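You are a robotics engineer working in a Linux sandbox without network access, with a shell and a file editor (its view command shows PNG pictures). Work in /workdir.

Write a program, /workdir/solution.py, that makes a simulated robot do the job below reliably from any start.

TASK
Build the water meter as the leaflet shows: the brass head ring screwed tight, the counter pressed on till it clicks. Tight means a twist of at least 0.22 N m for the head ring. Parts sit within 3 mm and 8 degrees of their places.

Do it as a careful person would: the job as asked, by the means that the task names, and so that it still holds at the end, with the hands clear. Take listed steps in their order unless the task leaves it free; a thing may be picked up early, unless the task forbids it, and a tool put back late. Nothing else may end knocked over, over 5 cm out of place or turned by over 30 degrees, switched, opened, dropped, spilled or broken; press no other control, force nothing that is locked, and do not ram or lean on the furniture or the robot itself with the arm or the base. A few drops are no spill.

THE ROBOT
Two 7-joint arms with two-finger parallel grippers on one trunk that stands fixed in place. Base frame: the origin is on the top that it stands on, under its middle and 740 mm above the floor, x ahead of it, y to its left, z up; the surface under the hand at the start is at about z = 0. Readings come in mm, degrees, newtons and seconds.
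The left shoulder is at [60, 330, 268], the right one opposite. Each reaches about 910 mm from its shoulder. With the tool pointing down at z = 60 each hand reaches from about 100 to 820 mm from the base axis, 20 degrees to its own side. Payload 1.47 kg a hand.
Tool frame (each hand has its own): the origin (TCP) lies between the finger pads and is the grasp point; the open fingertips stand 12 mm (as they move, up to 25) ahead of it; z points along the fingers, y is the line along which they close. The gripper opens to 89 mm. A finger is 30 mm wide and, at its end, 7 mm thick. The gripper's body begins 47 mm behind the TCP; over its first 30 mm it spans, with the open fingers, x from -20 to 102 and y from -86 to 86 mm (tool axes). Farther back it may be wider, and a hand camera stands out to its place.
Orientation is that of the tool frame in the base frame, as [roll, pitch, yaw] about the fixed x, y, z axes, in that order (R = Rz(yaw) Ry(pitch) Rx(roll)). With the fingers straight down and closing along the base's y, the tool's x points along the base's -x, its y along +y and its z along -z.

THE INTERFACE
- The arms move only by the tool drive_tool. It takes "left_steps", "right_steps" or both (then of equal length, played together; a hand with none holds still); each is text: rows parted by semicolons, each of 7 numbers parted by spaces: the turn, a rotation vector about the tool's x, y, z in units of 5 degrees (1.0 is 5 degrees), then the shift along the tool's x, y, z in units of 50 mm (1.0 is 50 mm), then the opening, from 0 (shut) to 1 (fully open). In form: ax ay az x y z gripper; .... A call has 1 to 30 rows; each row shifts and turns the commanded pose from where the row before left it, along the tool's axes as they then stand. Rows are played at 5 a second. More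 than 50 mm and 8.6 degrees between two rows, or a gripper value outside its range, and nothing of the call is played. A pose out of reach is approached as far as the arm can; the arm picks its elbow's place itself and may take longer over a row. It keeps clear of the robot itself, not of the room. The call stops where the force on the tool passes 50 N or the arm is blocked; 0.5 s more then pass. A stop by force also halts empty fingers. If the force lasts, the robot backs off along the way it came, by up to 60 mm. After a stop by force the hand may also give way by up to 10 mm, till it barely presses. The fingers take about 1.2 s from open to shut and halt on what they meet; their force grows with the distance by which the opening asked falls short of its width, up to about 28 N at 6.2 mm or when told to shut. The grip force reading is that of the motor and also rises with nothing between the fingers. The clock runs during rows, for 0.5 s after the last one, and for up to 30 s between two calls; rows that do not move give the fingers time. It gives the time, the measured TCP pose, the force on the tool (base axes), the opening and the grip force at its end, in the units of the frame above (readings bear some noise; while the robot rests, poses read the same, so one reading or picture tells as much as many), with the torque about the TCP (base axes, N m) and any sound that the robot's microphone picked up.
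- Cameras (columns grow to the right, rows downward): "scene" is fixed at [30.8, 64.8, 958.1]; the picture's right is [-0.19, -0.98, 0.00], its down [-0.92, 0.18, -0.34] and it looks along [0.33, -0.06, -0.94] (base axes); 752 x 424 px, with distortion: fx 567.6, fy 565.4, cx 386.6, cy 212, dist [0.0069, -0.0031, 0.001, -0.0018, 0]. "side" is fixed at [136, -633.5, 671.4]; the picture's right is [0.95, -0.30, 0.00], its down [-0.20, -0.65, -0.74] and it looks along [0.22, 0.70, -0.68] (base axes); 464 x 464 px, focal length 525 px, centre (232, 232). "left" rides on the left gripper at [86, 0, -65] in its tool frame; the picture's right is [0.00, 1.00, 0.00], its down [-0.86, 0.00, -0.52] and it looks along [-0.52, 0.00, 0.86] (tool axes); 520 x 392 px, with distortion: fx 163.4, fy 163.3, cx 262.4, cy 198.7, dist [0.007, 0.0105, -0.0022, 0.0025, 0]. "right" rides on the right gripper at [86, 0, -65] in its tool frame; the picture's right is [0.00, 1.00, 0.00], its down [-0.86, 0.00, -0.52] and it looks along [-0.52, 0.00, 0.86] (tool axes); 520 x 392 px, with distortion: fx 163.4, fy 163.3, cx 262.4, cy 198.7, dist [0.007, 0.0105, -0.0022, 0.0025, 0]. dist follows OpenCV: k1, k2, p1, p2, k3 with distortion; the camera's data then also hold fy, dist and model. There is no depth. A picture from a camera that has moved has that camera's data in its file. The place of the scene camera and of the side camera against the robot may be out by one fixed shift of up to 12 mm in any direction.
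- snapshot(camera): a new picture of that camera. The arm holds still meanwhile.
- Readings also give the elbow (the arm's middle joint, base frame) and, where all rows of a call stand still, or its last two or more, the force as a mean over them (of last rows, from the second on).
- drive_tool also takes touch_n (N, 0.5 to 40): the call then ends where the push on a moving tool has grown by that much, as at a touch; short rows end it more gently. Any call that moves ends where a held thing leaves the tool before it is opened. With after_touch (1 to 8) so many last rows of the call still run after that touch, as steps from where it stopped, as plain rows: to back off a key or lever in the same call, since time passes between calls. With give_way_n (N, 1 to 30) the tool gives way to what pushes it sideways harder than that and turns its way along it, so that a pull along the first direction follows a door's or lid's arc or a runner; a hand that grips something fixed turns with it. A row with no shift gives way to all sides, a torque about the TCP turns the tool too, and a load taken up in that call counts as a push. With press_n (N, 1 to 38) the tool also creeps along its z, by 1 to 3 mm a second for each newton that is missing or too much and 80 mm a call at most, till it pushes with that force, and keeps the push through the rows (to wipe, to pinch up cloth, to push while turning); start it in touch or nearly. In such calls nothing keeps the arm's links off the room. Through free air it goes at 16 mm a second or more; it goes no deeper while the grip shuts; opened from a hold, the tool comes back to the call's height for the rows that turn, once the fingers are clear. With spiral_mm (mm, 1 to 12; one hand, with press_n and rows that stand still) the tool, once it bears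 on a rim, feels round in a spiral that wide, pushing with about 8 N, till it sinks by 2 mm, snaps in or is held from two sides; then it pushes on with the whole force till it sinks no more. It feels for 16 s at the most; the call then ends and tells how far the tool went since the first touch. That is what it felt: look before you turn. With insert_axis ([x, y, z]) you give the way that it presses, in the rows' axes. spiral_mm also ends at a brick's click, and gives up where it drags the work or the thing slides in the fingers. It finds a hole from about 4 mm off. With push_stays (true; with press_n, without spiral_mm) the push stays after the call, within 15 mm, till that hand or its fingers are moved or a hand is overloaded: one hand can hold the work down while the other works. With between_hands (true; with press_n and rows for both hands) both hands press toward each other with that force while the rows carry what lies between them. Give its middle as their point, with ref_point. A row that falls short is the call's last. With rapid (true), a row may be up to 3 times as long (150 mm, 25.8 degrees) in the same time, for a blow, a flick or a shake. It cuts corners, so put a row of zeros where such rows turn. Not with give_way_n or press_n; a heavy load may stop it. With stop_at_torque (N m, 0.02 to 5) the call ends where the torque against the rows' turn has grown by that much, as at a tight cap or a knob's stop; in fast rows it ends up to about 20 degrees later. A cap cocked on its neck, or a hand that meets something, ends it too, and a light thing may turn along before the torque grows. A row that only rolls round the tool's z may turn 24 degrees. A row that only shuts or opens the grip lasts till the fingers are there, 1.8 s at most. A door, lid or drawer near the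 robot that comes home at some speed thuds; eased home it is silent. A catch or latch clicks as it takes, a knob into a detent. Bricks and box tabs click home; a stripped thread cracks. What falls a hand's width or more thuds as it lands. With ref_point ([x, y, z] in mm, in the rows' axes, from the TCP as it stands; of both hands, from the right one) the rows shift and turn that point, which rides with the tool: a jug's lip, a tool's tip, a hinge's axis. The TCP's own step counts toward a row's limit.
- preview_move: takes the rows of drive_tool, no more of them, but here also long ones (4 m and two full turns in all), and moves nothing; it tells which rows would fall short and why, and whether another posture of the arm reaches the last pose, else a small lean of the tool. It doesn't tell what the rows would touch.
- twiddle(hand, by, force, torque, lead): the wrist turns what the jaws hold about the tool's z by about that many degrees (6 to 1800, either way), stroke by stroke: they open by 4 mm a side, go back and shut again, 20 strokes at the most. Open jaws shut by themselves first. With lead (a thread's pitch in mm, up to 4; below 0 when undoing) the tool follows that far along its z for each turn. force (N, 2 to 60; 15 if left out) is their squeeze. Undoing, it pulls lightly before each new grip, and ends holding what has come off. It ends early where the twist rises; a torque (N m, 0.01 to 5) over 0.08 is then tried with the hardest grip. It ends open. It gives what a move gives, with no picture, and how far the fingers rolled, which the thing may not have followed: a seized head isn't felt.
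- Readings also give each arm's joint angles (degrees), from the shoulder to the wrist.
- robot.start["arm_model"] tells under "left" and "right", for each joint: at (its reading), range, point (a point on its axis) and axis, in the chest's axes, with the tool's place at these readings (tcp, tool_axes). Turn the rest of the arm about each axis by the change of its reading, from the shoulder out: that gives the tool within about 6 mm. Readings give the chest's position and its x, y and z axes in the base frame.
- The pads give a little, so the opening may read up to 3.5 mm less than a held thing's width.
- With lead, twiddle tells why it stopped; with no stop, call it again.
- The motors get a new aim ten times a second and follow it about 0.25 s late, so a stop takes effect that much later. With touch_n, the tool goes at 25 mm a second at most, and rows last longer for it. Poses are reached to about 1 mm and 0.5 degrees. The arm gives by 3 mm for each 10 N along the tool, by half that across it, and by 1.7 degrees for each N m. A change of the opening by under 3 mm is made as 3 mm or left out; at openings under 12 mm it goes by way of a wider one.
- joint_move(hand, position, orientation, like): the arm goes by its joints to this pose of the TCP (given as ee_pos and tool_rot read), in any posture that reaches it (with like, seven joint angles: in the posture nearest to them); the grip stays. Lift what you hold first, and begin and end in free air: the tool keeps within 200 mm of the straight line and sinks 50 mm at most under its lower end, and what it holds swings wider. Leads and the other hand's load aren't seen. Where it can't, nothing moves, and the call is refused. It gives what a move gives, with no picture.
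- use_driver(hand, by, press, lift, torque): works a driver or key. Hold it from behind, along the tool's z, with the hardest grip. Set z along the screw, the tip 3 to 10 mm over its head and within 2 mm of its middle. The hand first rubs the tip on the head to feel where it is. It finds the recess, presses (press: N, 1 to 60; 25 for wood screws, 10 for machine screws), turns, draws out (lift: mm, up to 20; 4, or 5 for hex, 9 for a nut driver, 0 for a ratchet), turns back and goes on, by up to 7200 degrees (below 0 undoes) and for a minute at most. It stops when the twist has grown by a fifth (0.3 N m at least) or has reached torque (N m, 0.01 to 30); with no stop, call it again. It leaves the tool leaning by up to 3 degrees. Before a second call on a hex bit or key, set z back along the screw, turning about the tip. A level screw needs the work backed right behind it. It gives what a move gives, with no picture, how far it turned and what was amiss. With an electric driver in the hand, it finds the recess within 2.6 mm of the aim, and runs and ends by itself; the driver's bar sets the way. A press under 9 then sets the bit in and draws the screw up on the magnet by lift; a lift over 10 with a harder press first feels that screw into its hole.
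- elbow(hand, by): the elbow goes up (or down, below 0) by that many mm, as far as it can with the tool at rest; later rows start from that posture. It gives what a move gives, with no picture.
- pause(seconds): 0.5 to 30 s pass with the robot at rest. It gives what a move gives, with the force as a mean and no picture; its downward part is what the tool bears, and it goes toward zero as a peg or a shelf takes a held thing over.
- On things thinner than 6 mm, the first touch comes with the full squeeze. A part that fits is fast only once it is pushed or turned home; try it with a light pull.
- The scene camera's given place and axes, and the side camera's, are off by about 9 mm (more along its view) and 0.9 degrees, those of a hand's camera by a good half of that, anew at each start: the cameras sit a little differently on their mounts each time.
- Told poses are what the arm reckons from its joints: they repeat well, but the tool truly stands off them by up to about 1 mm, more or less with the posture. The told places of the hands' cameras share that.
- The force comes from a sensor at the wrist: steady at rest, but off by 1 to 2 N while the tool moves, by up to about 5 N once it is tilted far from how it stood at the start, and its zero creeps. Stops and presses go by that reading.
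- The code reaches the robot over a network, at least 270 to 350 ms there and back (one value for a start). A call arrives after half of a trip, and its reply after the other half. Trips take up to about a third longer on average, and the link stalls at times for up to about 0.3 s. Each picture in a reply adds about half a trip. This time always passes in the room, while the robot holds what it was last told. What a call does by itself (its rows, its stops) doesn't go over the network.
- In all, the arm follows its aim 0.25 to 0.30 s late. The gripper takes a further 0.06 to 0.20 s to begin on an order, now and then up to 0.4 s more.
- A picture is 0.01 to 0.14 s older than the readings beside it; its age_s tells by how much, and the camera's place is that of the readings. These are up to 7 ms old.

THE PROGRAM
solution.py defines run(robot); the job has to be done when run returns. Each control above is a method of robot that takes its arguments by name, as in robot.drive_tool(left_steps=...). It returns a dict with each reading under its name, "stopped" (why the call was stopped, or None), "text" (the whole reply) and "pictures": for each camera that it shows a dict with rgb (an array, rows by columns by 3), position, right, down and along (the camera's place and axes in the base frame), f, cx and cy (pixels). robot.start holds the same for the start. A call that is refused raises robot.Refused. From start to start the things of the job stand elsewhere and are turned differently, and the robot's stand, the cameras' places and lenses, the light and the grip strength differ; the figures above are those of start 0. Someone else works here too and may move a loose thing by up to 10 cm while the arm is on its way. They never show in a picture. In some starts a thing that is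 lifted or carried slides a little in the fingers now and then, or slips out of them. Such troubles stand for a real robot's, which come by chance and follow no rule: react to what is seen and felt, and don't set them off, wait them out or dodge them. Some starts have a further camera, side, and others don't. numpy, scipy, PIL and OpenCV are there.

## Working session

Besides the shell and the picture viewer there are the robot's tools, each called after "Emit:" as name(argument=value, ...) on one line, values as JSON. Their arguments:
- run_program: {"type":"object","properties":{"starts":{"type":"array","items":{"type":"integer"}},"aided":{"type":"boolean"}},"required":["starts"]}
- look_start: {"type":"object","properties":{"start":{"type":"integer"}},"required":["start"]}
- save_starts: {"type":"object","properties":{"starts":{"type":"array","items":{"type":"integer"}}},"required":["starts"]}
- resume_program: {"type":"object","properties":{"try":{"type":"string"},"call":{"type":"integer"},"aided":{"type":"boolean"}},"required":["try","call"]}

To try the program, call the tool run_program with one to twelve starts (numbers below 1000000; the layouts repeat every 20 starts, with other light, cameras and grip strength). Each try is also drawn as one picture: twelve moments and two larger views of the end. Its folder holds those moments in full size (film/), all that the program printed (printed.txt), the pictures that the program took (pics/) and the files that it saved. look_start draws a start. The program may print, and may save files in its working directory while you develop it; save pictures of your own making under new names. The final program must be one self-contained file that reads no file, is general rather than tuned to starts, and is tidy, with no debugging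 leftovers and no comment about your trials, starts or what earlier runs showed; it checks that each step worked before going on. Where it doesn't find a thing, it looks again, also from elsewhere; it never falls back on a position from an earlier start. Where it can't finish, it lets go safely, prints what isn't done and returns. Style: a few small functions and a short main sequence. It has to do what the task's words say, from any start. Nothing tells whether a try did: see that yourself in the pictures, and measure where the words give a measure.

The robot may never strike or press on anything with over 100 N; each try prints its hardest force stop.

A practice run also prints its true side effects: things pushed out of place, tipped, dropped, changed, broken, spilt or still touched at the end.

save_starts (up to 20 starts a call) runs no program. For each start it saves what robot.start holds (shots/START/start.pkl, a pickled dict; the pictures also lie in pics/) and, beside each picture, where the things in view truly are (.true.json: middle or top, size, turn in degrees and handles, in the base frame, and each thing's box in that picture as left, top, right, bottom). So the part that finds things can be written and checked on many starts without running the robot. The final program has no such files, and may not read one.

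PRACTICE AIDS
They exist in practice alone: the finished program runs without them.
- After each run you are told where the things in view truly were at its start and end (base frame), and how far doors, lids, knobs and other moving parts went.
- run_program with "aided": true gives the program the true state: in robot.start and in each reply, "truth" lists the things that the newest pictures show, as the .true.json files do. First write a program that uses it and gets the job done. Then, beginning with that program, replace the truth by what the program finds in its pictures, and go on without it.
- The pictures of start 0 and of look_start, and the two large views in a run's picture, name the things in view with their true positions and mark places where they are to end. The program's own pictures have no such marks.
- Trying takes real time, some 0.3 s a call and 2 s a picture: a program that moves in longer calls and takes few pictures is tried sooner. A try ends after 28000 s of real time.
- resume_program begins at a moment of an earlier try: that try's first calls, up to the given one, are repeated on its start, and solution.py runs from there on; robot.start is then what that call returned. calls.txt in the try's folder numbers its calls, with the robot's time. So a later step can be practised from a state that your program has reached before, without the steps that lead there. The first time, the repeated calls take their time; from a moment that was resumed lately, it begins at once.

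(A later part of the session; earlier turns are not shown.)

Emit:
run_program(starts=[230,231,232,233,234,235,236,237,238,239])

```text
start 230: the program ran to its end; ended at 705 s after 363 calls; force stops 0; side effects: none; picture: runs/094_start230/film.png
truly, at the start (base frame, mm): water meter body middle [279.0, -126.0, 22.0], turned 33.0 degrees; strainer basket middle [112.0, 89.0, 17.0], turned -54.0 degrees; measuring chamber middle [345.0, 196.0, 26.0], turned -2.0 degrees; impeller middle [266.0, 161.0, 29.0], turned -161.0 degrees; chamber cover middle [430.0, 51.0, 18.0], turned 33.0 degrees; sealing ring middle [162.0, -324.0, 4.0], turned 46.0 degrees; head ring middle [417.0, -473.0, 22.0], turned -58.0 degrees; counter middle [310.0, -351.0, 17.0], turned 67.0 degrees; water meter leaflet middle [592.0, -17.0, 133.0], turned -92.0 degrees; meter head tray middle [346.0, -391.0, 6.0], turned -84.0 degrees; meter insert tray middle [336.0, 146.0, 6.0], turned -85.0 degrees
truly, at the end (base frame, mm): water meter body middle [279.0, -126.0, 22.0], turned 33.0 degrees; strainer basket middle [279.0, -126.0, 36.0], turned -125.0 degrees; measuring chamber middle [279.0, -125.0, 42.0], turned -42.0 degrees; impeller middle [280.0, -125.0, 50.0], turned 155.0 degrees; chamber cover middle [279.0, -125.0, 70.0], turned 41.0 degrees; sealing ring middle [279.0, -125.0, 48.0], turned -3.0 degrees; head ring middle [279.0, -126.0, 54.0], turned 28.0 degrees; counter middle [279.0, -125.0, 83.0], turned 124.0 degrees; meter head tray middle [346.0, -391.0, 6.0], turned -84.0 degrees; meter insert tray middle [336.0, 146.0, 6.0], turned -85.0 degrees
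Setback: the counter has moved.
The meter is built.

start 231: the program ran to its end; ended at 849 s after 422 calls; force stops 0; side effects: none; picture: runs/094_start231/film.png
truly, at the start (base frame, mm): water meter body middle [290.0, 9.0, 22.0], turned -165.0 degrees; strainer basket middle [251.0, 193.0, 22.0], turned 69.0 degrees; measuring chamber middle [345.0, 324.0, 26.0], turned -100.0 degrees; impeller middle [204.0, 234.0, 29.0], turned -10.0 degrees; chamber cover middle [329.0, 180.0, 18.0], turned -94.0 degrees; sealing ring middle [240.0, -321.0, 9.0], turned -76.0 degrees; head ring middle [385.0, -365.0, 22.0], turned 18.0 degrees; counter middle [363.0, -234.0, 17.0], turned -63.0 degrees; water meter leaflet middle [579.0, 23.0, 133.0], turned -90.0 degrees; meter insert tray middle [293.0, 238.0, 6.0], turned -94.0 degrees; meter head tray middle [302.0, -296.0, 6.0], turned -78.0 degrees
truly, at the end (base frame, mm): water meter body middle [290.0, 7.0, 22.0], turned -165.0 degrees; strainer basket middle [289.0, 6.0, 36.0], turned 53.0 degrees; measuring chamber middle [290.0, 7.0, 42.0], turned -138.0 degrees; impeller middle [289.0, 6.0, 50.0], turned -101.0 degrees; chamber cover middle [290.0, 7.0, 70.0], turned -1.0 degrees; sealing ring middle [289.0, 7.0, 48.0], turned -154.0 degrees; head ring middle [290.0, 7.0, 54.0], turned 66.0 degrees; counter middle [290.0, 7.0, 83.0], turned -109.0 degrees; meter head tray middle [302.0, -296.0, 6.0], turned -78.0 degrees; meter insert tray middle [293.0, 238.0, 6.0], turned -94.0 degrees
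Setback: the strainer basket has moved.
The meter is built.

start 232: the program ran to its end; ended at 751 s after 370 calls; force stops 0; side effects: none; picture: runs/094_start232/film.png
truly, at the start (base frame, mm): water meter body middle [293.0, -172.0, 22.0], turned -113.0 degrees; strainer basket middle [271.0, 190.0, 22.0], turned 39.0 degrees; measuring chamber middle [301.0, 28.0, 26.0], turned 113.0 degrees; impeller middle [264.0, 112.0, 29.0], turned -14.0 degrees; chamber cover middle [412.0, 53.0, 18.0], turned 50.0 degrees; sealing ring middle [145.0, -434.0, 4.0], turned -143.0 degrees; head ring middle [388.0, -381.0, 22.0], turned -172.0 degrees; counter middle [343.0, -462.0, 17.0], turned -13.0 degrees; meter insert tray middle [327.0, 82.0, 6.0], turned -100.0 degrees; water meter leaflet middle [624.0, -251.0, 133.0], turned -90.0 degrees; meter head tray middle [320.0, -410.0, 6.0], turned -90.0 degrees
truly, at the end (base frame, mm): water meter body middle [293.0, -172.0, 22.0], turned -113.0 degrees; strainer basket middle [294.0, -172.0, 36.0], turned -33.0 degrees; measuring chamber middle [294.0, -172.0, 42.0], turned 87.0 degrees; impeller middle [294.0, -172.0, 50.0], turned -53.0 degrees; chamber cover middle [294.0, -172.0, 70.0], turned 89.0 degrees; sealing ring middle [293.0, -172.0, 48.0], turned -85.0 degrees; head ring middle [293.0, -172.0, 54.0], turned -117.0 degrees; counter middle [294.0, -172.0, 83.0], turned 119.0 degrees; meter head tray middle [320.0, -410.0, 6.0], turned -90.0 degrees; water meter leaflet middle [624.0, -251.0, 133.0], turned -90.0 degrees
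The meter is built.

start 233: the program ran to its end; ended at 759 s after 374 calls; force stops 0; side effects: none; picture: runs/094_start233/film.png
truly, at the start (base frame, mm): water meter body middle [288.0, -10.0, 22.0], turned -172.0 degrees; strainer basket middle [218.0, 203.0, 22.0], turned 90.0 degrees; measuring chamber middle [239.0, 303.0, 26.0], turned 99.0 degrees; impeller middle [168.0, 189.0, 29.0], turned -26.0 degrees; chamber cover middle [318.0, 132.0, 18.0], turned -139.0 degrees; sealing ring middle [93.0, -230.0, 4.0], turned 150.0 degrees; head ring middle [372.0, -279.0, 22.0], turned 84.0 degrees; counter middle [307.0, -323.0, 17.0], turned -86.0 degrees; water meter leaflet middle [551.0, -18.0, 133.0], turned -91.0 degrees; meter insert tray middle [259.0, 217.0, 6.0], turned -93.0 degrees; meter head tray middle [314.0, -280.0, 6.0], turned -86.0 degrees
truly, at the end (base frame, mm): water meter body middle [286.0, -14.0, 22.0], turned -173.0 degrees; strainer basket middle [286.0, -15.0, 36.0], turned 82.0 degrees; measuring chamber middle [286.0, -15.0, 42.0], turned 47.0 degrees; impeller middle [286.0, -16.0, 50.0], turned -31.0 degrees; chamber cover middle [286.0, -15.0, 70.0], turned -178.0 degrees; sealing ring middle [286.0, -14.0, 48.0], turned 25.0 degrees; head ring middle [286.0, -14.0, 54.0], turned 42.0 degrees; counter middle [286.0, -15.0, 83.0], turned -62.0 degrees; meter head tray middle [314.0, -280.0, 6.0], turned -86.0 degrees; meter insert tray middle [259.0, 217.0, 6.0], turned -93.0 degrees
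Setback: the counter has moved.
The meter is built.

start 234: the program ran to its end; ended at 3082 s after 1477 calls; force stops 0; side effects: none; picture: runs/094_start234/film.png
truly, at the start (base frame, mm): water meter body middle [283.0, -121.0, 22.0], turned 146.0 degrees; strainer basket middle [49.0, 81.0, 17.0], turned 10.0 degrees; measuring chamber middle [265.0, 44.0, 26.0], turned -172.0 degrees; impeller middle [230.0, 210.0, 29.0], turned -90.0 degrees; chamber cover middle [272.0, 141.0, 18.0], turned -115.0 degrees; sealing ring middle [184.0, -364.0, 9.0], turned -118.0 degrees; head ring middle [298.0, -381.0, 22.0], turned 166.0 degrees; counter middle [314.0, -463.0, 17.0], turned -61.0 degrees; water meter leaflet middle [565.0, -146.0, 133.0], turned -89.0 degrees; meter insert tray middle [296.0, 128.0, 6.0], turned -96.0 degrees; meter head tray middle [243.0, -370.0, 6.0], turned -88.0 degrees
truly, at the end (base frame, mm): water meter body middle [283.0, -121.0, 22.0], turned 146.0 degrees; strainer basket middle [284.0, -121.0, 37.0], turned 130.0 degrees; measuring chamber middle [284.0, -121.0, 42.0], turned 138.0 degrees; impeller middle [284.0, -121.0, 50.0], turned -110.0 degrees; chamber cover middle [284.0, -121.0, 70.0], turned -154.0 degrees; sealing ring middle [254.0, -312.0, 28.0], turned -136.0 degrees; head ring middle [276.0, -331.0, 22.0], turned 169.0 degrees; counter middle [314.0, -463.0, 17.0], turned -61.0 degrees; meter head tray middle [243.0, -370.0, 6.0], turned -88.0 degrees; meter insert tray middle [296.0, 128.0, 6.0], turned -96.0 degrees
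Setback: the sealing ring has shifted in the fingers.
Setback: the fingers met something on the way to the sealing ring.
Setback: the fingers met something on the way to the sealing ring.
Setback: the fingers met something on the way to the sealing ring.
Setback: the sealing ring is not to be found.
Setback: the sealing ring is not to be found.
Setback: the fingers met something on the way to the sealing ring.
Setback: the fingers met something on the way to the sealing ring.
Setback: the fingers met something on the way to the sealing ring.
Setback: the sealing ring is not to be found.
Setback: the fingers met something on the way to the sealing ring.
Setback: the fingers met something on the way to the sealing ring.
Not done: sealing ring, head ring, counter

start 235: the program ran to its end; ended at 923 s after 481 calls; force stops 0; side effects: none; picture: runs/094_start235/film.png
truly, at the start (base frame, mm): water meter body middle [342.0, -32.0, 22.0], turned -29.0 degrees; strainer basket middle [103.0, 179.0, 17.0], turned 121.0 degrees; measuring chamber middle [315.0, 324.0, 26.0], turned -21.0 degrees; impeller middle [282.0, 239.0, 29.0], turned 80.0 degrees; chamber cover middle [317.0, 131.0, 18.0], turned 51.0 degrees; sealing ring middle [144.0, -231.0, 4.0], turned 143.0 degrees; head ring middle [393.0, -229.0, 22.0], turned 79.0 degrees; counter middle [314.0, -230.0, 17.0], turned -70.0 degrees; water meter leaflet middle [580.0, -30.0, 133.0], turned -92.0 degrees; meter insert tray middle [334.0, 235.0, 6.0], turned -85.0 degrees; meter head tray middle [320.0, -260.0, 6.0], turned -90.0 degrees
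truly, at the end (base frame, mm): water meter body middle [339.0, -33.0, 22.0], turned -29.0 degrees; strainer basket middle [339.0, -33.0, 36.0], turned 120.0 degrees; measuring chamber middle [340.0, -33.0, 42.0], turned -68.0 degrees; impeller middle [340.0, -33.0, 50.0], turned 55.0 degrees; chamber cover middle [340.0, -33.0, 70.0], turned 21.0 degrees; sealing ring middle [339.0, -33.0, 48.0], turned -97.0 degrees; head ring middle [339.0, -33.0, 54.0], turned 77.0 degrees; counter middle [340.0, -33.0, 83.0], turned -40.0 degrees; meter head tray middle [320.0, -260.0, 6.0], turned -90.0 degrees; meter insert tray middle [334.0, 235.0, 6.0], turned -85.0 degrees
Setback: the chamber cover slipped out.
The meter is built.

start 236: the program ran to its end; ended at 923 s after 464 calls; force stops 0; side effects: none; picture: runs/094_start236/film.png
truly, at the start (base frame, mm): water meter body middle [228.0, -64.0, 22.0], turned -80.0 degrees; strainer basket middle [121.0, 173.0, 17.0], turned -99.0 degrees; measuring chamber middle [362.0, 243.0, 26.0], turned -165.0 degrees; impeller middle [221.0, 234.0, 29.0], turned -159.0 degrees; chamber cover middle [376.0, 144.0, 18.0], turned -83.0 degrees; sealing ring middle [199.0, -326.0, 9.0], turned -55.0 degrees; head ring middle [286.0, -220.0, 22.0], turned 92.0 degrees; counter middle [348.0, -384.0, 17.0], turned 50.0 degrees; water meter leaflet middle [567.0, -123.0, 133.0], turned -93.0 degrees; meter insert tray middle [296.0, 185.0, 6.0], turned -79.0 degrees; meter head tray middle [262.0, -314.0, 6.0], turned -81.0 degrees
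truly, at the end (base frame, mm): water meter body middle [228.0, -64.0, 22.0], turned -80.0 degrees; strainer basket middle [229.0, -63.0, 36.0], turned -157.0 degrees; measuring chamber middle [228.0, -64.0, 42.0], turned -125.0 degrees; impeller middle [228.0, -64.0, 50.0], turned -91.0 degrees; chamber cover middle [228.0, -64.0, 70.0], turned -39.0 degrees; sealing ring middle [228.0, -64.0, 48.0], turned -112.0 degrees; head ring middle [228.0, -64.0, 54.0], turned 128.0 degrees; counter middle [228.0, -64.0, 83.0], turned 50.0 degrees; meter head tray middle [262.0, -314.0, 6.0], turned -81.0 degrees; meter insert tray middle [296.0, 185.0, 6.0], turned -79.0 degrees
Setback: the sealing ring slipped out.
The meter is built.

start 237: the program ran to its end; ended at 765 s after 371 calls; force stops 0; side effects: none; picture: runs/094_start237/film.png
truly, at the start (base frame, mm): water meter body middle [368.0, 8.0, 22.0], turned -177.0 degrees; strainer basket middle [251.0, 149.0, 22.0], turned -122.0 degrees; measuring chamber middle [312.0, 249.0, 26.0], turned 87.0 degrees; impeller middle [106.0, 216.0, 24.0], turned -96.0 degrees; chamber cover middle [440.0, 277.0, 15.0], turned -16.0 degrees; sealing ring middle [280.0, -188.0, 9.0], turned -105.0 degrees; head ring middle [370.0, -233.0, 22.0], turned 10.0 degrees; counter middle [291.0, -291.0, 17.0], turned -105.0 degrees; water meter leaflet middle [606.0, -62.0, 133.0], turned -97.0 degrees; meter insert tray middle [320.0, 220.0, 6.0], turned -90.0 degrees; meter head tray middle [312.0, -254.0, 6.0], turned -105.0 degrees
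truly, at the end (base frame, mm): water meter body middle [366.0, 5.0, 22.0], turned -176.0 degrees; strainer basket middle [366.0, 5.0, 36.0], turned -151.0 degrees; measuring chamber middle [366.0, 4.0, 42.0], turned 58.0 degrees; impeller middle [366.0, 4.0, 50.0], turned -88.0 degrees; chamber cover middle [366.0, 5.0, 70.0], turned -32.0 degrees; sealing ring middle [366.0, 5.0, 48.0], turned -162.0 degrees; head ring middle [366.0, 5.0, 54.0], turned 57.0 degrees; counter middle [366.0, 5.0, 83.0], turned -73.0 degrees; meter head tray middle [312.0, -254.0, 6.0], turned -105.0 degrees; meter insert tray middle [320.0, 220.0, 6.0], turned -90.0 degrees
The meter is built.

start 238: the program ran to its end; ended at 813 s after 426 calls; force stops 1, the hardest at 50 N; side effects: none; picture: runs/094_start238/film.png
truly, at the start (base frame, mm): water meter body middle [193.0, -70.0, 22.0], turned 115.0 degrees; strainer basket middle [94.0, 116.0, 17.0], turned -28.0 degrees; measuring chamber middle [314.0, 240.0, 26.0], turned 178.0 degrees; impeller middle [222.0, 172.0, 29.0], turned 20.0 degrees; chamber cover middle [385.0, 39.0, 13.0], turned -164.0 degrees; sealing ring middle [211.0, -286.0, 9.0], turned -82.0 degrees; head ring middle [302.0, -278.0, 22.0], turned -82.0 degrees; counter middle [301.0, -353.0, 17.0], turned -107.0 degrees; water meter leaflet middle [540.0, -15.0, 133.0], turned -88.0 degrees; meter insert tray middle [294.0, 197.0, 6.0], turned -95.0 degrees; meter head tray middle [266.0, -334.0, 6.0], turned -82.0 degrees
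truly, at the end (base frame, mm): water meter body middle [194.0, -71.0, 22.0], turned 115.0 degrees; strainer basket middle [194.0, -70.0, 36.0], turned 122.0 degrees; measuring chamber middle [194.0, -70.0, 42.0], turned 121.0 degrees; impeller middle [194.0, -70.0, 50.0], turned -3.0 degrees; chamber cover middle [194.0, -71.0, 70.0], turned 154.0 degrees; sealing ring middle [194.0, -71.0, 48.0], turned 22.0 degrees; head ring middle [194.0, -71.0, 54.0], turned -37.0 degrees; counter middle [194.0, -71.0, 83.0], turned -29.0 degrees; meter head tray middle [266.0, -334.0, 6.0], turned -82.0 degrees; meter insert tray middle [294.0, 197.0, 6.0], turned -95.0 degrees
Setback: the counter has moved.
The meter is built.

start 239: the program ran to its end; ended at 945 s after 466 calls; force stops 0; side effects: none; picture: runs/094_start239/film.png
truly, at the start (base frame, mm): water meter body middle [326.0, -20.0, 22.0], turned 147.0 degrees; strainer basket middle [164.0, 310.0, 22.0], turned 145.0 degrees; measuring chamber middle [359.0, 215.0, 21.0], turned -7.0 degrees; impeller middle [178.0, 231.0, 29.0], turned 24.0 degrees; chamber cover middle [285.0, 139.0, 18.0], turned 84.0 degrees; sealing ring middle [76.0, -188.0, 4.0], turned 31.0 degrees; head ring middle [284.0, -301.0, 22.0], turned -85.0 degrees; counter middle [337.0, -367.0, 17.0], turned -86.0 degrees; water meter leaflet middle [569.0, -122.0, 133.0], turned -89.0 degrees; meter insert tray middle [236.0, 217.0, 6.0], turned -94.0 degrees; meter head tray middle [311.0, -281.0, 6.0], turned -81.0 degrees
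truly, at the end (base frame, mm): water meter body middle [326.0, -20.0, 22.0], turned 147.0 degrees; strainer basket middle [327.0, -21.0, 36.0], turned -135.0 degrees; measuring chamber middle [327.0, -21.0, 42.0], turned -15.0 degrees; impeller middle [327.0, -21.0, 50.0], turned -161.0 degrees; chamber cover middle [327.0, -21.0, 70.0], turned 46.0 degrees; sealing ring middle [326.0, -21.0, 48.0], turned -71.0 degrees; head ring middle [326.0, -20.0, 54.0], turned -20.0 degrees; counter middle [327.0, -21.0, 83.0], turned -6.0 degrees; meter head tray middle [311.0, -281.0, 6.0], turned -81.0 degrees; meter insert tray middle [236.0, 217.0, 6.0], turned -94.0 degrees
Setback: the impeller does not go in.
The meter is built.
```

```bash
cd /workdir && cmp solution.py tmp/final_b.py && echo same; ls runs/094_start234/pics | grep png | sort -n | tr '\n' ' ' | cut -c1-1500; echo; grep -n -i "force\|stop" runs/094_start238/calls.txt | head; cat runs/094_start238/printed.txt
```

```text
same
000_left.png 000_right.png 000_scene.png 000_side.png 011_left.png 015_left.png 018_left.png 022_left.png 028_right.png 032_right.png 036_right.png 039_right.png 047_left.png 056_left.png 060_left.png 068_left.png 086_left.png 095_left.png 108_left.png 113_left.png 116_left.png 122_left.png 130_left.png 140_left.png 158_left.png 162_left.png 165_left.png 173_left.png 184_left.png 196_left.png 200_left.png 204_left.png 208_left.png 215_left.png 224_left.png 235_left.png 252_right.png 259_right.png 262_right.png 267_right.png 276_right.png 290_right.png 293_right.png 298_right.png 304_left.png 307_left.png 311_left.png 315_left.png 320_right.png 324_right.png 328_right.png 332_right.png 335_right.png 339_right.png 344_left.png 347_left.png 350_left.png 354_left.png 360_right.png 364_right.png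 367_right.png 371_right.png 375_right.png 378_right.png 381_right.png 384_right.png 387_right.png 391_right.png 394_right.png 397_right.png 405_right.png 408_right.png 420_right.png 423_right.png 427_right.png 433_left.png 436_left.png 439_left.png 443_left.png 448_right.png 452_right.png 456_right.png 460_right.png 463_right.png 466_right.png 470_right.png 473_right.png 476_right.png 479_right.png 482_right.png 485_right.png 493_right.png 496_right.png 507_right.png 510_right.png 519_left.png 522_left.png 525_left.png 529_left.png 534_right.png 538_right.png 541_right.png 545_right.png 549_right.png 552_right.png 555_right.png 559_right.png 562_right.png 567_right.png 570_right.png 582_ri

Setback: the counter has moved.
The meter is built.
```

View /workdir/runs/094_start234/film.png

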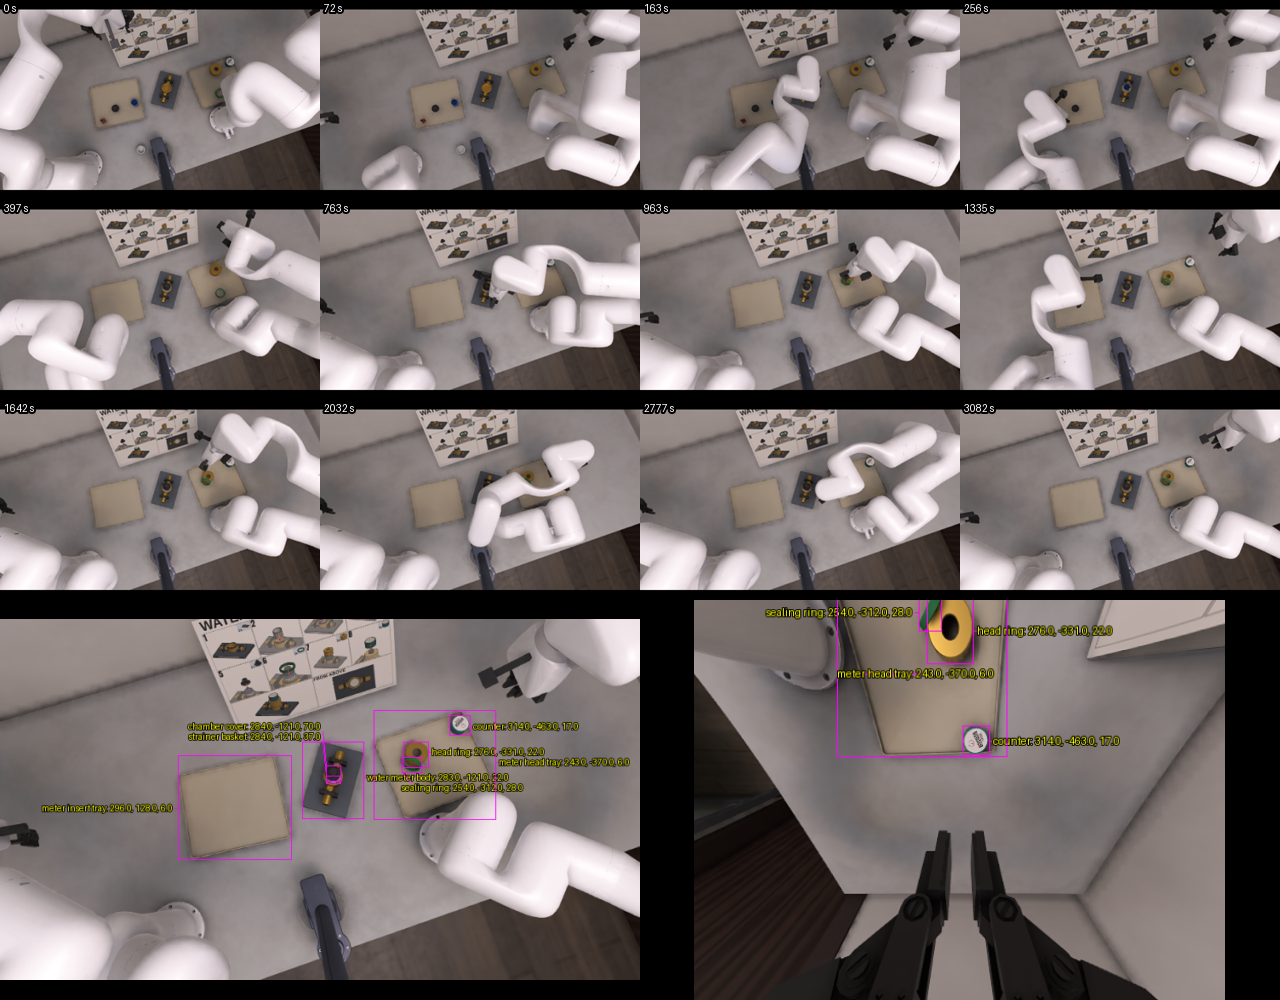

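```bash
cd /workdir && cmp solution.py tmp/final_b.py && wc -l solution.py src/*.py && ls; ls runs 2>/dev/null | tail -20
```

```text
  1255 solution.py
    95 src/a_head.py
   267 src/b_vision.py
   344 src/c_arm.py
   588 src/d_task.py
    42 src/e_debug.py
  2591 total
__pycache__
build.sh
c.sh
chk.py
data.py
dbg.py
e1.py
ed.py
exp.py
fl.py
kin.py
lab.py
lg.sh
lib0.py
m.py
mont.py
motion.py
off.py
pics
plan.py
pm.py
reach.py
res.py
runs
shots
show.sh
sm.py
solution.py
sq.py
src
st.py
st2.py
start0
surv.py
t1.py
t2.py
t3.py
t4.py
t5.py
t6.py
t7.py
t8.py
t9.py
ta.py
tb.py
tc.py
td.py
te.py
tf.py
tg.py
th.py
ti.py
tj.py
tk.py
tl.py
tm.py
tmp
tn.py
to.py
tp.py
tq.py
tr.py
ts.py
tt.py
tu.py
tv.py
tw.py
ua.py
ub.py
uc.py
ud.py
ue.py
uf.py
ug.py
uh.py
ui.py
uj.py
uk.py
ul.py
um.py
un.py
vis0.py
vis1.py
x.py
x1.py
x2.py
x3.py
x4.py
x5.py
x6.py
x7.py
x8.py
086_start215
086_start219
087_start210
088_start210
089_start210
090_start210
091_start210
092_start13
093_start10
093_start14
094_start230
094_start231
094_start232
094_start233
094_start234
094_start235
094_start236
094_start237
094_start238
094_start239
```

```bash
cd /workdir && sed -n 1,420p solution.py
```

```text
"""Builds the water meter: finds each part with the hand cameras, stacks it in the body,
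screws the head ring tight and presses the counter on. Units: mm, degrees, newtons."""
from collections import namedtuple
from contextlib import suppress
from itertools import islice, product

import cv2
import numpy as np
from scipy.ndimage import maximum_filter
from scipy.sparse import csr_matrix
from scipy.sparse.csgraph import dijkstra
from scipy.spatial.distance import cdist
from scipy.spatial.transform import Rotation as Rot

rng = np.random.default_rng(1)
UP = np.array([0.0, 0.0, 1.0])
OPEN, PLATE = 88.7, 14

# A part is a pile of tubes (inner radius, outer radius, low, high) about its axis, with circles of
# known colour (radius, height, colour). It is gripped `depth` below its top, where it is `width` wide.
# `seat` is the height of its foot in the finished meter, `hollow` the radius of the opening in its foot,
# `lies` the tilt at which it lies if it may have toppled, and `ends` tells whether it is gripped by its ends.
Part = namedtuple('Part', 'name tubes colours width depth seat hollow vanes wall lies ends', defaults=[0] * 5)
BODY = Part('body', [(19.5, 23.3, 38, 44.3)], [(21.5, 44.3, 'brass'), (45, 8, 'plate')], 47, 0, 0)
STRAINER = Part('strainer basket', [(16.2, 18.4, 1.5, 33.3)],
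                [(18.5, 14, 'slots'), (18.5, 22, 'slots'), (17.4, 33.3, 'white')], 36.4, 8, 20)
CHAMBER = Part('measuring chamber', [(13.7, 15.3, 1.2, 41.8)],
               [(15.3, 20, 'blue'), (7, 41.8, 'blue'), (12, 41.8, 'blue')], 30.6, 8, 22)
IMPELLER = Part('impeller', [(0, 5.4, 42.2, 46.8), (0, 5.4, 21, 42.2)],
                [(5.4, 10, 'red'), (5.4, 28, 'red'), (2.5, 46.8, 'black')], 10.9, 9, 26, vanes=6)
COVER = Part('chamber cover', [(0, 18.1, 8, 10), (0, 9.9, 10, 26.2)],
             [(15, 10, 'slate'), (6, 26.2, 'slate')], 20, 11, 57, 6.5)
SEAL = Part('sealing ring', [(20, 23.3, 2.7, 2.8), (20, 23.3, 2.8, 7.8)], [(21.6, 7.8, 'green')], 3.5, 3, 44, wall=21.7)
HEAD = Part('head ring', [(10.8, 27.4, 0, 34.2)], [(16, 34.2, 'brass'), (24, 34.2, 'brass')], 54.9, 20, 37, 24.3)
COUNTER = Part('counter', [(0, 19.9, 23.9, 24.4), (0, 21.5, 0, 23.9)],
               [(21.5, 8, 'teal'), (21.5, 16, 'teal'), (17, 24.4, 'white')], 42.9, 11, 71, 10.5)
STEPS = [STRAINER, CHAMBER, IMPELLER, COVER, SEAL, HEAD, COUNTER]

# Where a thing is: its foot, its axes, and how well the pictures bear that out.
Place = namedtuple('Place', 'p R score', defaults=[np.eye(3), 0.0])


class Stuck(Exception):
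    """A step did not work out."""


class OutOfReach(Stuck):
    """The arm has no room for a pose."""


class Slipped(Exception):
    """The part has left the fingers."""


def height(part):
    return max(tube[3] for tube in part.tubes)


def brims(part):
    """Radius and height of the circles that bound a part."""
    return [(outer, z) for _, outer, *ends in part.tubes + [(0, 11, 0, 23)] * bool(part.vanes) for z in ends]


def lowest(part, R):
    """How far below its foot the part reaches when it is turned like this."""
    return max(0, *[r * np.hypot(*R[2, :2]) - z * R[2, 2] for r, z in brims(part)])


def middle(part, place):
    return place.p + place.R[:, 2] * height(part) / 2


def fallen(part):
    """A part that may have toppled: known from all sides, and gripped round its widest. The seal can only lean."""
    if part.wall:
        return part._replace(lies=20)
    tubes = part.tubes + [(0, 13.3, 0, 8)] * (part is COVER)
    _, outer, low, high = tubes[-1]
    return part._replace(tubes=tubes, colours=[*part.colours, (outer, (low + high) / 2, part.colours[0][2])],
                         width=24 if part.vanes else 2 * max(tube[1] for tube in tubes), depth=height(part) - 19,
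                         lies=116 if part is COVER else 90)


def endwise(part):
    return part._replace(width=height(part), depth=height(part) / 2, ends=True)


def tip(opening):
    """How far the fingertips stand ahead of the TCP."""
    return np.sqrt(55 ** 2 - (opening / 2 - 8.9) ** 2) - 30.0


def turned(vector):
    return Rot.from_rotvec(vector, degrees=True).as_matrix()


# ---------------------------------------------------------------- seeing

# Middle and spread of log brightness, log red/green, log blue/green and log local contrast, against the table.
COLOURS = {
    'brass': ((-0.3, 0.26, -0.85, 0), (0.9, 0.18, 0.35, 99)), 'plate': ((-0.65, -0.07, 0.12, 0), (0.35, 0.1, 0.12, 99)),
    'blue': ((-1.0, -0.58, 0.6, 0), (0.9, 0.45, 0.3, 99)), 'red': ((-1.5, 1.05, 0.1, 0), (0.9, 0.42, 0.4, 99)),
    'green': ((-0.6, -0.7, -0.46, 0), (0.8, 0.35, 0.17, 99)), 'teal': ((-0.85, -0.52, -0.05, 0), (0.7, 0.24, 0.13, 99)),
    'black': ((-1.35, 0, 0.03, 0), (0.5, 0.15, 0.15, 99)), 'white': ((0.4, 0, 0, 0), (0.4, 0.08, 0.09, 99)),
    'slots': ((-0.15, 0.03, -0.04, -2.3), (0.35, 0.07, 0.09, 0.9)),
    'slate': ((-1.25, 0.01, 0.04, 0), (0.7, 0.06, 0.06, 99))}
FINGER_EDGES = [((-11, 0.15, -2.4), (11, 0.15, -2.4)), ((-14.5, 0.15, -30), (-14.5, 0.15, -5)),
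                ((15.5, 7.05, -4.5), (15.5, 7.05, -14)), ((15.2, 2.5, -3), (15.2, 5.5, -3))]
CAMERA_AT = np.array([86.0, 0.0, -65.0])
CAMERA_AXES = turned([0, -31.13, 0]) @ turned([0, 0, 90])


def likeness(tone, colour):
    mean, spread = np.float32(COLOURS[colour])
    return np.exp(-0.5 * np.square((tone - mean) / spread).sum(-1))


def log_colours(rgb):
    red, green, blue = np.moveaxis(np.log(np.maximum(rgb, 0) + 4), -1, 0)
    return np.stack([green, red - green, blue - green], -1)


def grey_point(pictures):
    """A camera's colour cast: the commonest tint in its pictures is the table's."""
    tints = np.vstack([log_colours(cv2.resize(np.float32(p['rgb'][:230]), (100, 50), interpolation=cv2.INTER_AREA))
                       .reshape(-1, 3)[:, 1:] for p in pictures])
    tint = np.zeros(2)
    for reach in (0.3, 0.15, 0.1, 0.07, 0.05, 0.04, 0.04, 0.04):
        tint = np.median(tints[np.linalg.norm(tints - tint, axis=1) < reach], 0)
    return tint


class View:
    """A hand camera's picture, straightened, with its edge directions and colours."""

    def __init__(self, picture, opening, mount=np.zeros(6), tint=(0, 0)):
        told = np.array([picture['right'], picture['down'], picture['along']]).T
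        self.eye, self.R = picture['position'] + told @ mount[:3], told @ turned(mount[3:])
        self.tool = told @ CAMERA_AXES.T
        self.tcp, self.opening = picture['position'] - self.tool @ CAMERA_AT, opening
        K = np.array([[picture['f'], 0, picture['cx'] - 0.5], [0, picture.get('fy', picture['f']), picture['cy'] - 0.5],
                      [0, 0, 1]])
        self.K = K * [[2], [2], [1]]
        (rows, columns, _), lens = picture['rgb'].shape, np.array(picture.get('dist', [0] * 5), float)
        maps = cv2.initUndistortRectifyMap(K, lens, None, self.K, (2 * columns, 2 * rows), cv2.CV_32FC1)
        rgb = cv2.remap(np.float32(picture['rgb']), *maps, cv2.INTER_CUBIC, borderMode=cv2.BORDER_REPLICATE)
        rgb = cv2.GaussianBlur(rgb, (0, 0), 1)
        gx, gy = cv2.Scharr(rgb, -1, 1, 0), cv2.Scharr(rgb, -1, 0, 1)
        energy = (gx * gx + gy * gy).sum(2)
        usual = cv2.GaussianBlur(energy, (0, 0), 6) + 6 * np.median(energy[::4, ::4])
        edges = np.dstack([(gx * gx - gy * gy).sum(2) / usual, (2 * gx * gy).sum(2) / usual])
        self.edges = [cv2.GaussianBlur(edges, (0, 0), 3) * 2, edges]
        tone = log_colours(rgb)
        tone -= np.float32([np.median(tone[:460:4, ::4, 0]), *tint])
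        detail = np.square(tone[..., 0] - cv2.GaussianBlur(tone[..., 0], (0, 0), 3))
        self.tone = np.dstack([tone, np.log(cv2.GaussianBlur(detail, (0, 0), 3) + 1e-5) / 2])
        self.free = self.without_hand(cv2.remap(np.ones((rows, columns), np.float32), *maps, cv2.INTER_NEAREST))

    def without_hand(self, free):
        """Clears the mask where the hand is in the way."""
        y, z = self.opening / 2, tip(self.opening)
        blade = [(x, *yz) for x in (-15, 15.5) for yz in ((y, z - 2.5), (y + 7, z - 2.5), (y, z - 40), (y + 9, z - 40))]
        link = [(x, *yz) for x in (-15, 12) for yz in ((y + 4, z - 20), (y + 12, z - 20), (y, z - 50), (y + 18, z - 42),
                                                       (52, -70), (5, -70))]
        palm = [(25, y, z) for z in (-47, -90) for y in (-45, 45)]
        for shape in (blade, link, np.multiply(blade, [1, -1, 1]), np.multiply(link, [1, -1, 1]), palm):
            cv2.fillConvexPoly(free, cv2.convexHull(np.int32(self.project(shape @ self.tool.T + self.tcp))), 0)
        return cv2.erode(free, np.ones((7, 7)))

    def project(self, X):
        P = np.float32(X - self.eye) @ np.float32(self.K @ self.R.T).T
        return P[..., :2] / np.maximum(P[..., 2:], 1)

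    def placed(self, held):
        """Where a thing stands that has this place in the tool's frame."""
        return Place(self.tcp + self.tool @ held.p, self.tool @ held.R)

    def sample(self, image, X):
        return cv2.remap(image, self.project(X), None, cv2.INTER_LINEAR)

    def match(self, X, T, sharp=True):
        """How strongly the picture has edges through the points X that run along T."""
        uv = self.project(X)
        du, dv = np.moveaxis(self.project(X + T) - uv, -1, 0)
        field = cv2.remap(self.edges[sharp], uv, None, cv2.INTER_LINEAR)
        return ((dv * dv - du * du) * field[..., 0] - 2 * du * dv * field[..., 1]) / (du * du + dv * dv + 1e-6)


def climb(score, spread, count=200, rounds=12):
    """Cross-entropy search for the parameters that score best, on blurred edges first."""
    mean, cov, limit = np.zeros(len(spread)), np.diag(np.square(spread, dtype=float)), np.multiply(spread, 3)
    for k in range(rounds):
        trials = np.clip(rng.multivariate_normal(mean, cov, count * (3 if k == 0 else 1)), -limit, limit)
        best = trials[np.argsort(-score(trials, k > 3))[:count // 10]]
        mean, cov = best.mean(0), 0.75 * np.cov(best.T) + 0.25 * cov
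    return mean


def line(a, b, step=1.5):
    """Points and their directions."""
    X = np.linspace(a, b, max(6, int(np.linalg.norm(np.subtract(b, a)) / step)))
    return np.c_[X, np.tile((X[1] - X[0]) / np.linalg.norm(X[1] - X[0]), (len(X), 1))]


def circle(r, z, step=1.5):
    a = np.linspace(0, 2 * np.pi, max(8, int(2 * np.pi * r / step)), endpoint=False)
    return np.c_[r * np.cos(a), r * np.sin(a), 0 * a + z, -np.sin(a), np.cos(a), 0 * a]


def rims(part):
    """Points all round a part."""
    return np.vstack([circle(r, z, 6) for r, z in brims(part)])[:, :3]


def find_mount(view):
    """How the camera sits on the hand (shift and turn in its own axes), from the fingers in its picture."""
    E = np.vstack([line(a, b) for a, b in FINGER_EDGES]) + [0, view.opening / 2, tip(view.opening), 0, 0, 0]
    E = np.vstack([E, E * [1, -1, 1, 1, -1, 1]])
    X, T = (E[:, :3] - CAMERA_AT) @ CAMERA_AXES, E[:, 3:] @ CAMERA_AXES

    def score(mounts, sharp):
        back = turned(mounts[:, 3:]) @ view.R.T
        return (view.match((X - mounts[:, None, :3]) @ back + view.eye, T @ back, sharp).mean(1)
                - 0.1 * np.square(mounts[:, 3:]).sum(1))
    return climb(score, [4, 4, 6, 0.3, 0.3, 0.3], 300, 20)


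def outline(part, eye):
    """Edge points, directions and weights of a part as seen from `eye`; creases weigh less than silhouettes."""
    pieces = []
    for inner, outer, low, high in part.tubes:
        openings = [(inner * (eye[2] > high), high, -1), (part.hollow * (eye[2] < low == 0), low, -1)]
        for r, z, facing in ((outer, high, eye[2] > high), (outer, low, eye[2] < low), *openings):
            C = circle(r, z)[:999 if r else 0]
            pieces.append(np.c_[C, np.where(facing * ((eye - C[:, :3])[:, :2] * C[:, :2]).sum(1) > 0, 0.4, 1)])
        if np.hypot(*eye[:2]) > 1.5 * outer and high - low > 3:
            for a in np.arctan2(eye[1], eye[0]) + np.array([-1, 1]) * np.arccos(outer / np.hypot(*eye[:2])):
                L = line(*[(outer * np.cos(a), outer * np.sin(a), z) for z in (low + 1, high - 1)], 2.5)
                pieces.append(np.c_[L, np.ones(len(L))])
    for k in range(part.vanes):
        corners = np.array([(8, 0, 2), (12.4, 0, 2), (12.4, 0, 23), (7, 0, 23)]) @ turned(UP * 360 * k / part.vanes)
        L = np.vstack([line(a, b) for a, b in zip(corners, corners[1:])])
        pieces.append(np.c_[L, np.full(len(L), 0.4)])
    return np.vstack(pieces)


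def in_sight(view, X, things):
    """Which points are in the picture and hidden neither by the hand nor by the (part, place) things."""
    rays = view.eye - X
    rays = X[:, None] + (rays / np.linalg.norm(rays, axis=1)[:, None])[:, None] * np.arange(1, 90)[:, None]
    seen = view.sample(view.free, X[None])[0] > 0.5
    for part, place in things:
        local = (rays - place.p) @ place.R
        r, z = np.hypot(local[..., 0], local[..., 1]), local[..., 2]
        for inner, outer, low, high in part.tubes:
            bore = 1.02 * inner * ((view.eye - place.p) @ place.R[:, 2] > high)
            seen &= ~((r >= bore) & (r < outer - 0.3) & (z > low + 0.3) & (z < high - 0.3)).any(1)
    return seen


def scorer(view, part, place, others):
    """A function that tells how well the part's edges and colours fit the picture at many places near this one."""
    def visible(points):
        return points[in_sight(view, points[:, :3] @ place.R.T + place.p, [(part, place), *others])]
    E = visible(outline(part, (view.eye - place.p) @ place.R))
    spots = [(visible(circle(r, z, 4))[:, :3], colour) for r, z, colour in part.colours]
    spots = [(S, colour) for S, colour in spots if len(S) > 2]

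    def score(p, R, sharp, colour_weight):
        if len(E) < 20 or not spots:
            return np.zeros(len(p))
        Rt = R.transpose(0, 2, 1)
        edge = view.match(E[:, :3] @ Rt + p[:, None], E[:, 3:6] @ Rt, sharp) @ E[:, 6] / (E[:, 6].sum() + 8)
        hues = [likeness(view.sample(view.tone, S @ Rt + p[:, None]), colour).mean(1) for S, colour in spots]
        return (edge + (0.4 if sharp else 1)) * np.exp(colour_weight * np.log(np.add(hues, 0.02)).mean(0))
    return score


def fit(views, part, place, spread, others=(), axes=np.eye(3), colour_weight=0.3, pivot=None):
    """The best place near this one; `spread` says how far it may shift along and turn about the axes.
    Colour leads the way and counts in the score, but the edges alone settle the place."""
    scores = [scorer(view, part, place, others) for view in views]
    hub = place.R[:, 2] * (part.tubes[0][2] + height(part)) / 2 if pivot is None else pivot - place.p

    def moved(steps):
        turn = turned(steps[:, 3:5] @ axes[:, :2].T)
        return (place.p + hub + steps[:, :3] @ axes.T - turn @ hub,
                turn @ place.R @ turned(steps[:, 5:] * UP))

    def score(steps, sharp, weight):
        return np.mean([s(*moved(steps), sharp, weight) for s in scores], 0)
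    spin = 20 * bool(part.vanes)
    step = climb(lambda steps, sharp: score(steps, sharp, colour_weight - 0.3 * sharp), [*spread, spin])
    p, R = moved(step[None])
    return Place(p[0], R[0], score(step[None], True, colour_weight)[0])


def candidates(view, part, level=3.0, count=6):
    """Spots at this level where the part's colours lie as they should."""
    grid = np.stack(np.meshgrid(np.arange(-90, 560, 2.5), np.arange(-690, 690, 2.5), [level]), -1)[:, :, 0]
    distance = np.hypot(*np.ogrid[-55:56:2.5, -55:56:2.5])
    total = 1
    for r, z, colour in part.colours:
        ring = np.exp(-0.5 * np.square((distance - r) / 2))
        hue = likeness(view.sample(view.tone, grid + UP * z), colour) * view.sample(view.free, grid + UP * z)
        total = total * np.maximum(cv2.filter2D(hue, -1, ring / ring.sum()), 0) ** (1 / len(part.colours))
    peaks = (total == maximum_filter(total, 11)) & (total > 0.1)
    return list(grid[peaks][np.argsort(-total[peaks])[:count]])


def ranked(places):
    return sorted(places, key=lambda place: -place.score)


def best(places):
    return max(places, key=lambda place: place.score, default=Place(np.zeros(3)))


def restings(views, part, spot, others):
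    """Fits of a part that rests at the spot, the best first: upright or, if it may have toppled, in any way,
    and also on the meter's plate."""
    if not part.lies:
        return [fit(views, part, Place(spot * [1, 1, 0] + UP * 3), [5, 5, 0, 0, 0], others, colour_weight=0.7)]
    ways = [(0, 0), (180 * (not part.wall), 0), *product([part.lies], range(0, 360, 30))]
    levels, found = [3] + [PLATE for _, meter in others if np.hypot(*(spot - meter.p)[:2]) < 110], []
    for level, R in product(levels, Rot.from_euler('yz', ways, degrees=True).as_matrix()):
        start = Place((spot - R[:, 2] * height(part) / 2) * [1, 1, 0] + UP * (level + lowest(part, R)), R)
        found.append(fit(views, part, start, [*(4.5 - 3 * np.abs(R[2])), 6, 6], others, R, colour_weight=0.7))
    return ranked(found)


def refined(views, part, place, others):
    """Follows the fit to where the part lies, also if it leans on something."""
    for _ in range(3):
        place = best([place, fit(views, part, place, [2, 2, 2, 7, 7], others, place.R, colour_weight=0.7)])
    return place


def openness(views, part, place):
    """How much shading the pictures show in the mouth of a cup; its closed foot would look plain."""
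    ticks = np.linspace(-0.55, 0.55, 12) * part.tubes[0][0]
    X = np.stack(np.meshgrid(ticks, ticks, [height(part)]), -1)[:, :, 0] @ place.R.T + place.p
    total = 0
    for view in views:
        ray = view.eye - X[6, 6]
        shading = cv2.resize(view.sample(view.tone, X)[..., 0], (3, 3), interpolation=cv2.INTER_AREA).std()
        total += max(0, ray @ place.R[:, 2] / np.linalg.norm(ray)) ** 2 * (min(shading, 0.08) - 0.04)
    return total


def sightings(view, part, others=(), hints=()):
    """Places where the part may be in this picture; one that lies on its side is a mere blob of its colour."""
    spots, found = [*hints, *candidates(view, part, count=3 if part.lies else 6)], []
    if part.lies > 45:
        spots += candidates(view, part._replace(colours=[(6, 14, part.colours[0][2])]))
    for k, spot in enumerate(spots):
        if all(np.linalg.norm(spot - earlier) > 6 for earlier in spots[len(hints):k]):
            place = restings([view], part, spot, others)[0]
            shown = view.sample(view.free, rims(part)[None] @ place.R.T + place.p).mean()
            found.append(place._replace(score=place.score * shown ** 2))
    return found

# ---------------------------------------------------------------- moving

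# Capsules (link, from, to, radius) round an arm whose joints stand at zero, from its shoulder, and round the trunk.
LINKS = [
    (0, (0, 0, -240), (0, 0, -120), 48), (1, (0, -10, -90), (0, -15, 0), 46),
    (2, (0, 20, 0), (0, 88, 0), 46), (2, (0, 88, 0), (0, 88, 130), 44), (2, (0, 88, 130), (0, 0, 135), 46),
    (2, (0, 0, 135), (0, 0, 200), 48), (3, (0, 0, 200), (52, 35, 293), 48), (3, (52, 35, 293), (52, -70, 293), 48),
    (4, (52, -70, 293), (-25, -65, 360), 46), (4, (-25, -65, 360), (-25, 0, 380), 44),
    (4, (-25, 0, 380), (-25, 0, 490), 42), (5, (-25, 0, 490), (-25, -65, 570), 34),
    (5, (-25, -65, 570), (-25, -60, 635), 36), (6, (-25, -60, 635), (-25, 20, 635), 42),
    (6, (-25, 20, 635), (-101, 0, 625), 42), (6, (-101, 0, 625), (-101, 0, 750), 42)]
TRUNK = [((0, 0, 10), (0, 0, 60), 47), ((62, 0, 95), (-70, 0, 95), 30), ((-5, 0, 110), (-195, 0, 700), 16),
         ((-140, -40, 770), (-140, 40, 770), 90), *[((-10, y, 25), (-20, y, 25), 28) for y in (330, -330)]]
# Balls round the column under a shoulder, from the shoulder, as the robot's own check of its moves takes it.
COLUMN = np.array([(16, 0, -207, 51), (10, 0, -141, 46), *[(0, 0, z, 48) for z in (-103, -68, -33, 0)]])
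JOINT_WEIGHT = np.array([1.0, 1.0, 0.8, 0.8, 0.5, 0.5, 0.3])
YAWS = np.arange(-180, 180, 10.0)


def beads(a, b, radius):
    count = int(np.ceil(np.linalg.norm(np.subtract(a, b)) / radius)) + 1
    return np.c_[np.linspace(a, b, count), np.full(count, radius)]


def hand_balls(opening):
    y = opening / 2
    half = np.array([(0, y + 5, 10, 12), (0, y + 12, -18, 17), (0, y + 24, -50, 19), (0, 24, -92, 38)])
    return np.vstack([half, half * [1, -1, 1, 1], (92, 0, -72, 26), (60, 0, -100, 14)])


def guard_balls(opening):
    """The zone round a hand that the robot keeps off its columns."""
    half = np.array([(0, opening / 2 - 5, 11, 41), (0, 45, -51, 39)])
    return np.vstack([half, half * [1, -1, 1, 1], (0, 0, -92, 77), (90, 0, -78, 39), (0, 0, -143, 64)])


def facing(yaw, lean=0.0):
    """Tool axes with the fingers down, leaning about the line along which they close."""
    return Rot.from_euler('yz', np.stack(np.broadcast_arrays(180.0 - lean, yaw), -1), degrees=True).as_matrix()


def lean_of(up):
    """The lean at which this direction in the tool's frame points upward."""
    return (np.degrees(np.arctan2(-up[0], -up[2])) - 50) % 360 - 310


def gaps(A, ra, B, rb):
    """The least distance between two sets of balls, for each posture."""
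    squares = (A * A).sum(-1)[..., None] + (B * B).sum(-1)[..., None, :] - 2 * A @ np.swapaxes(B, -1, -2)
    return (np.sqrt(np.maximum(squares, 0)) - ra[:, None] - rb).min((1, 2))


class Chain:
    """Kinematics and rough shape of an arm, for many postures at once."""

    def __init__(self, model, chest):
        self.at, (self.low, self.high) = np.array(model['at']), np.array(model['range']).T
        self.points, self.tcp = np.add(model['point'], chest), np.add(model['tcp'], chest)
```

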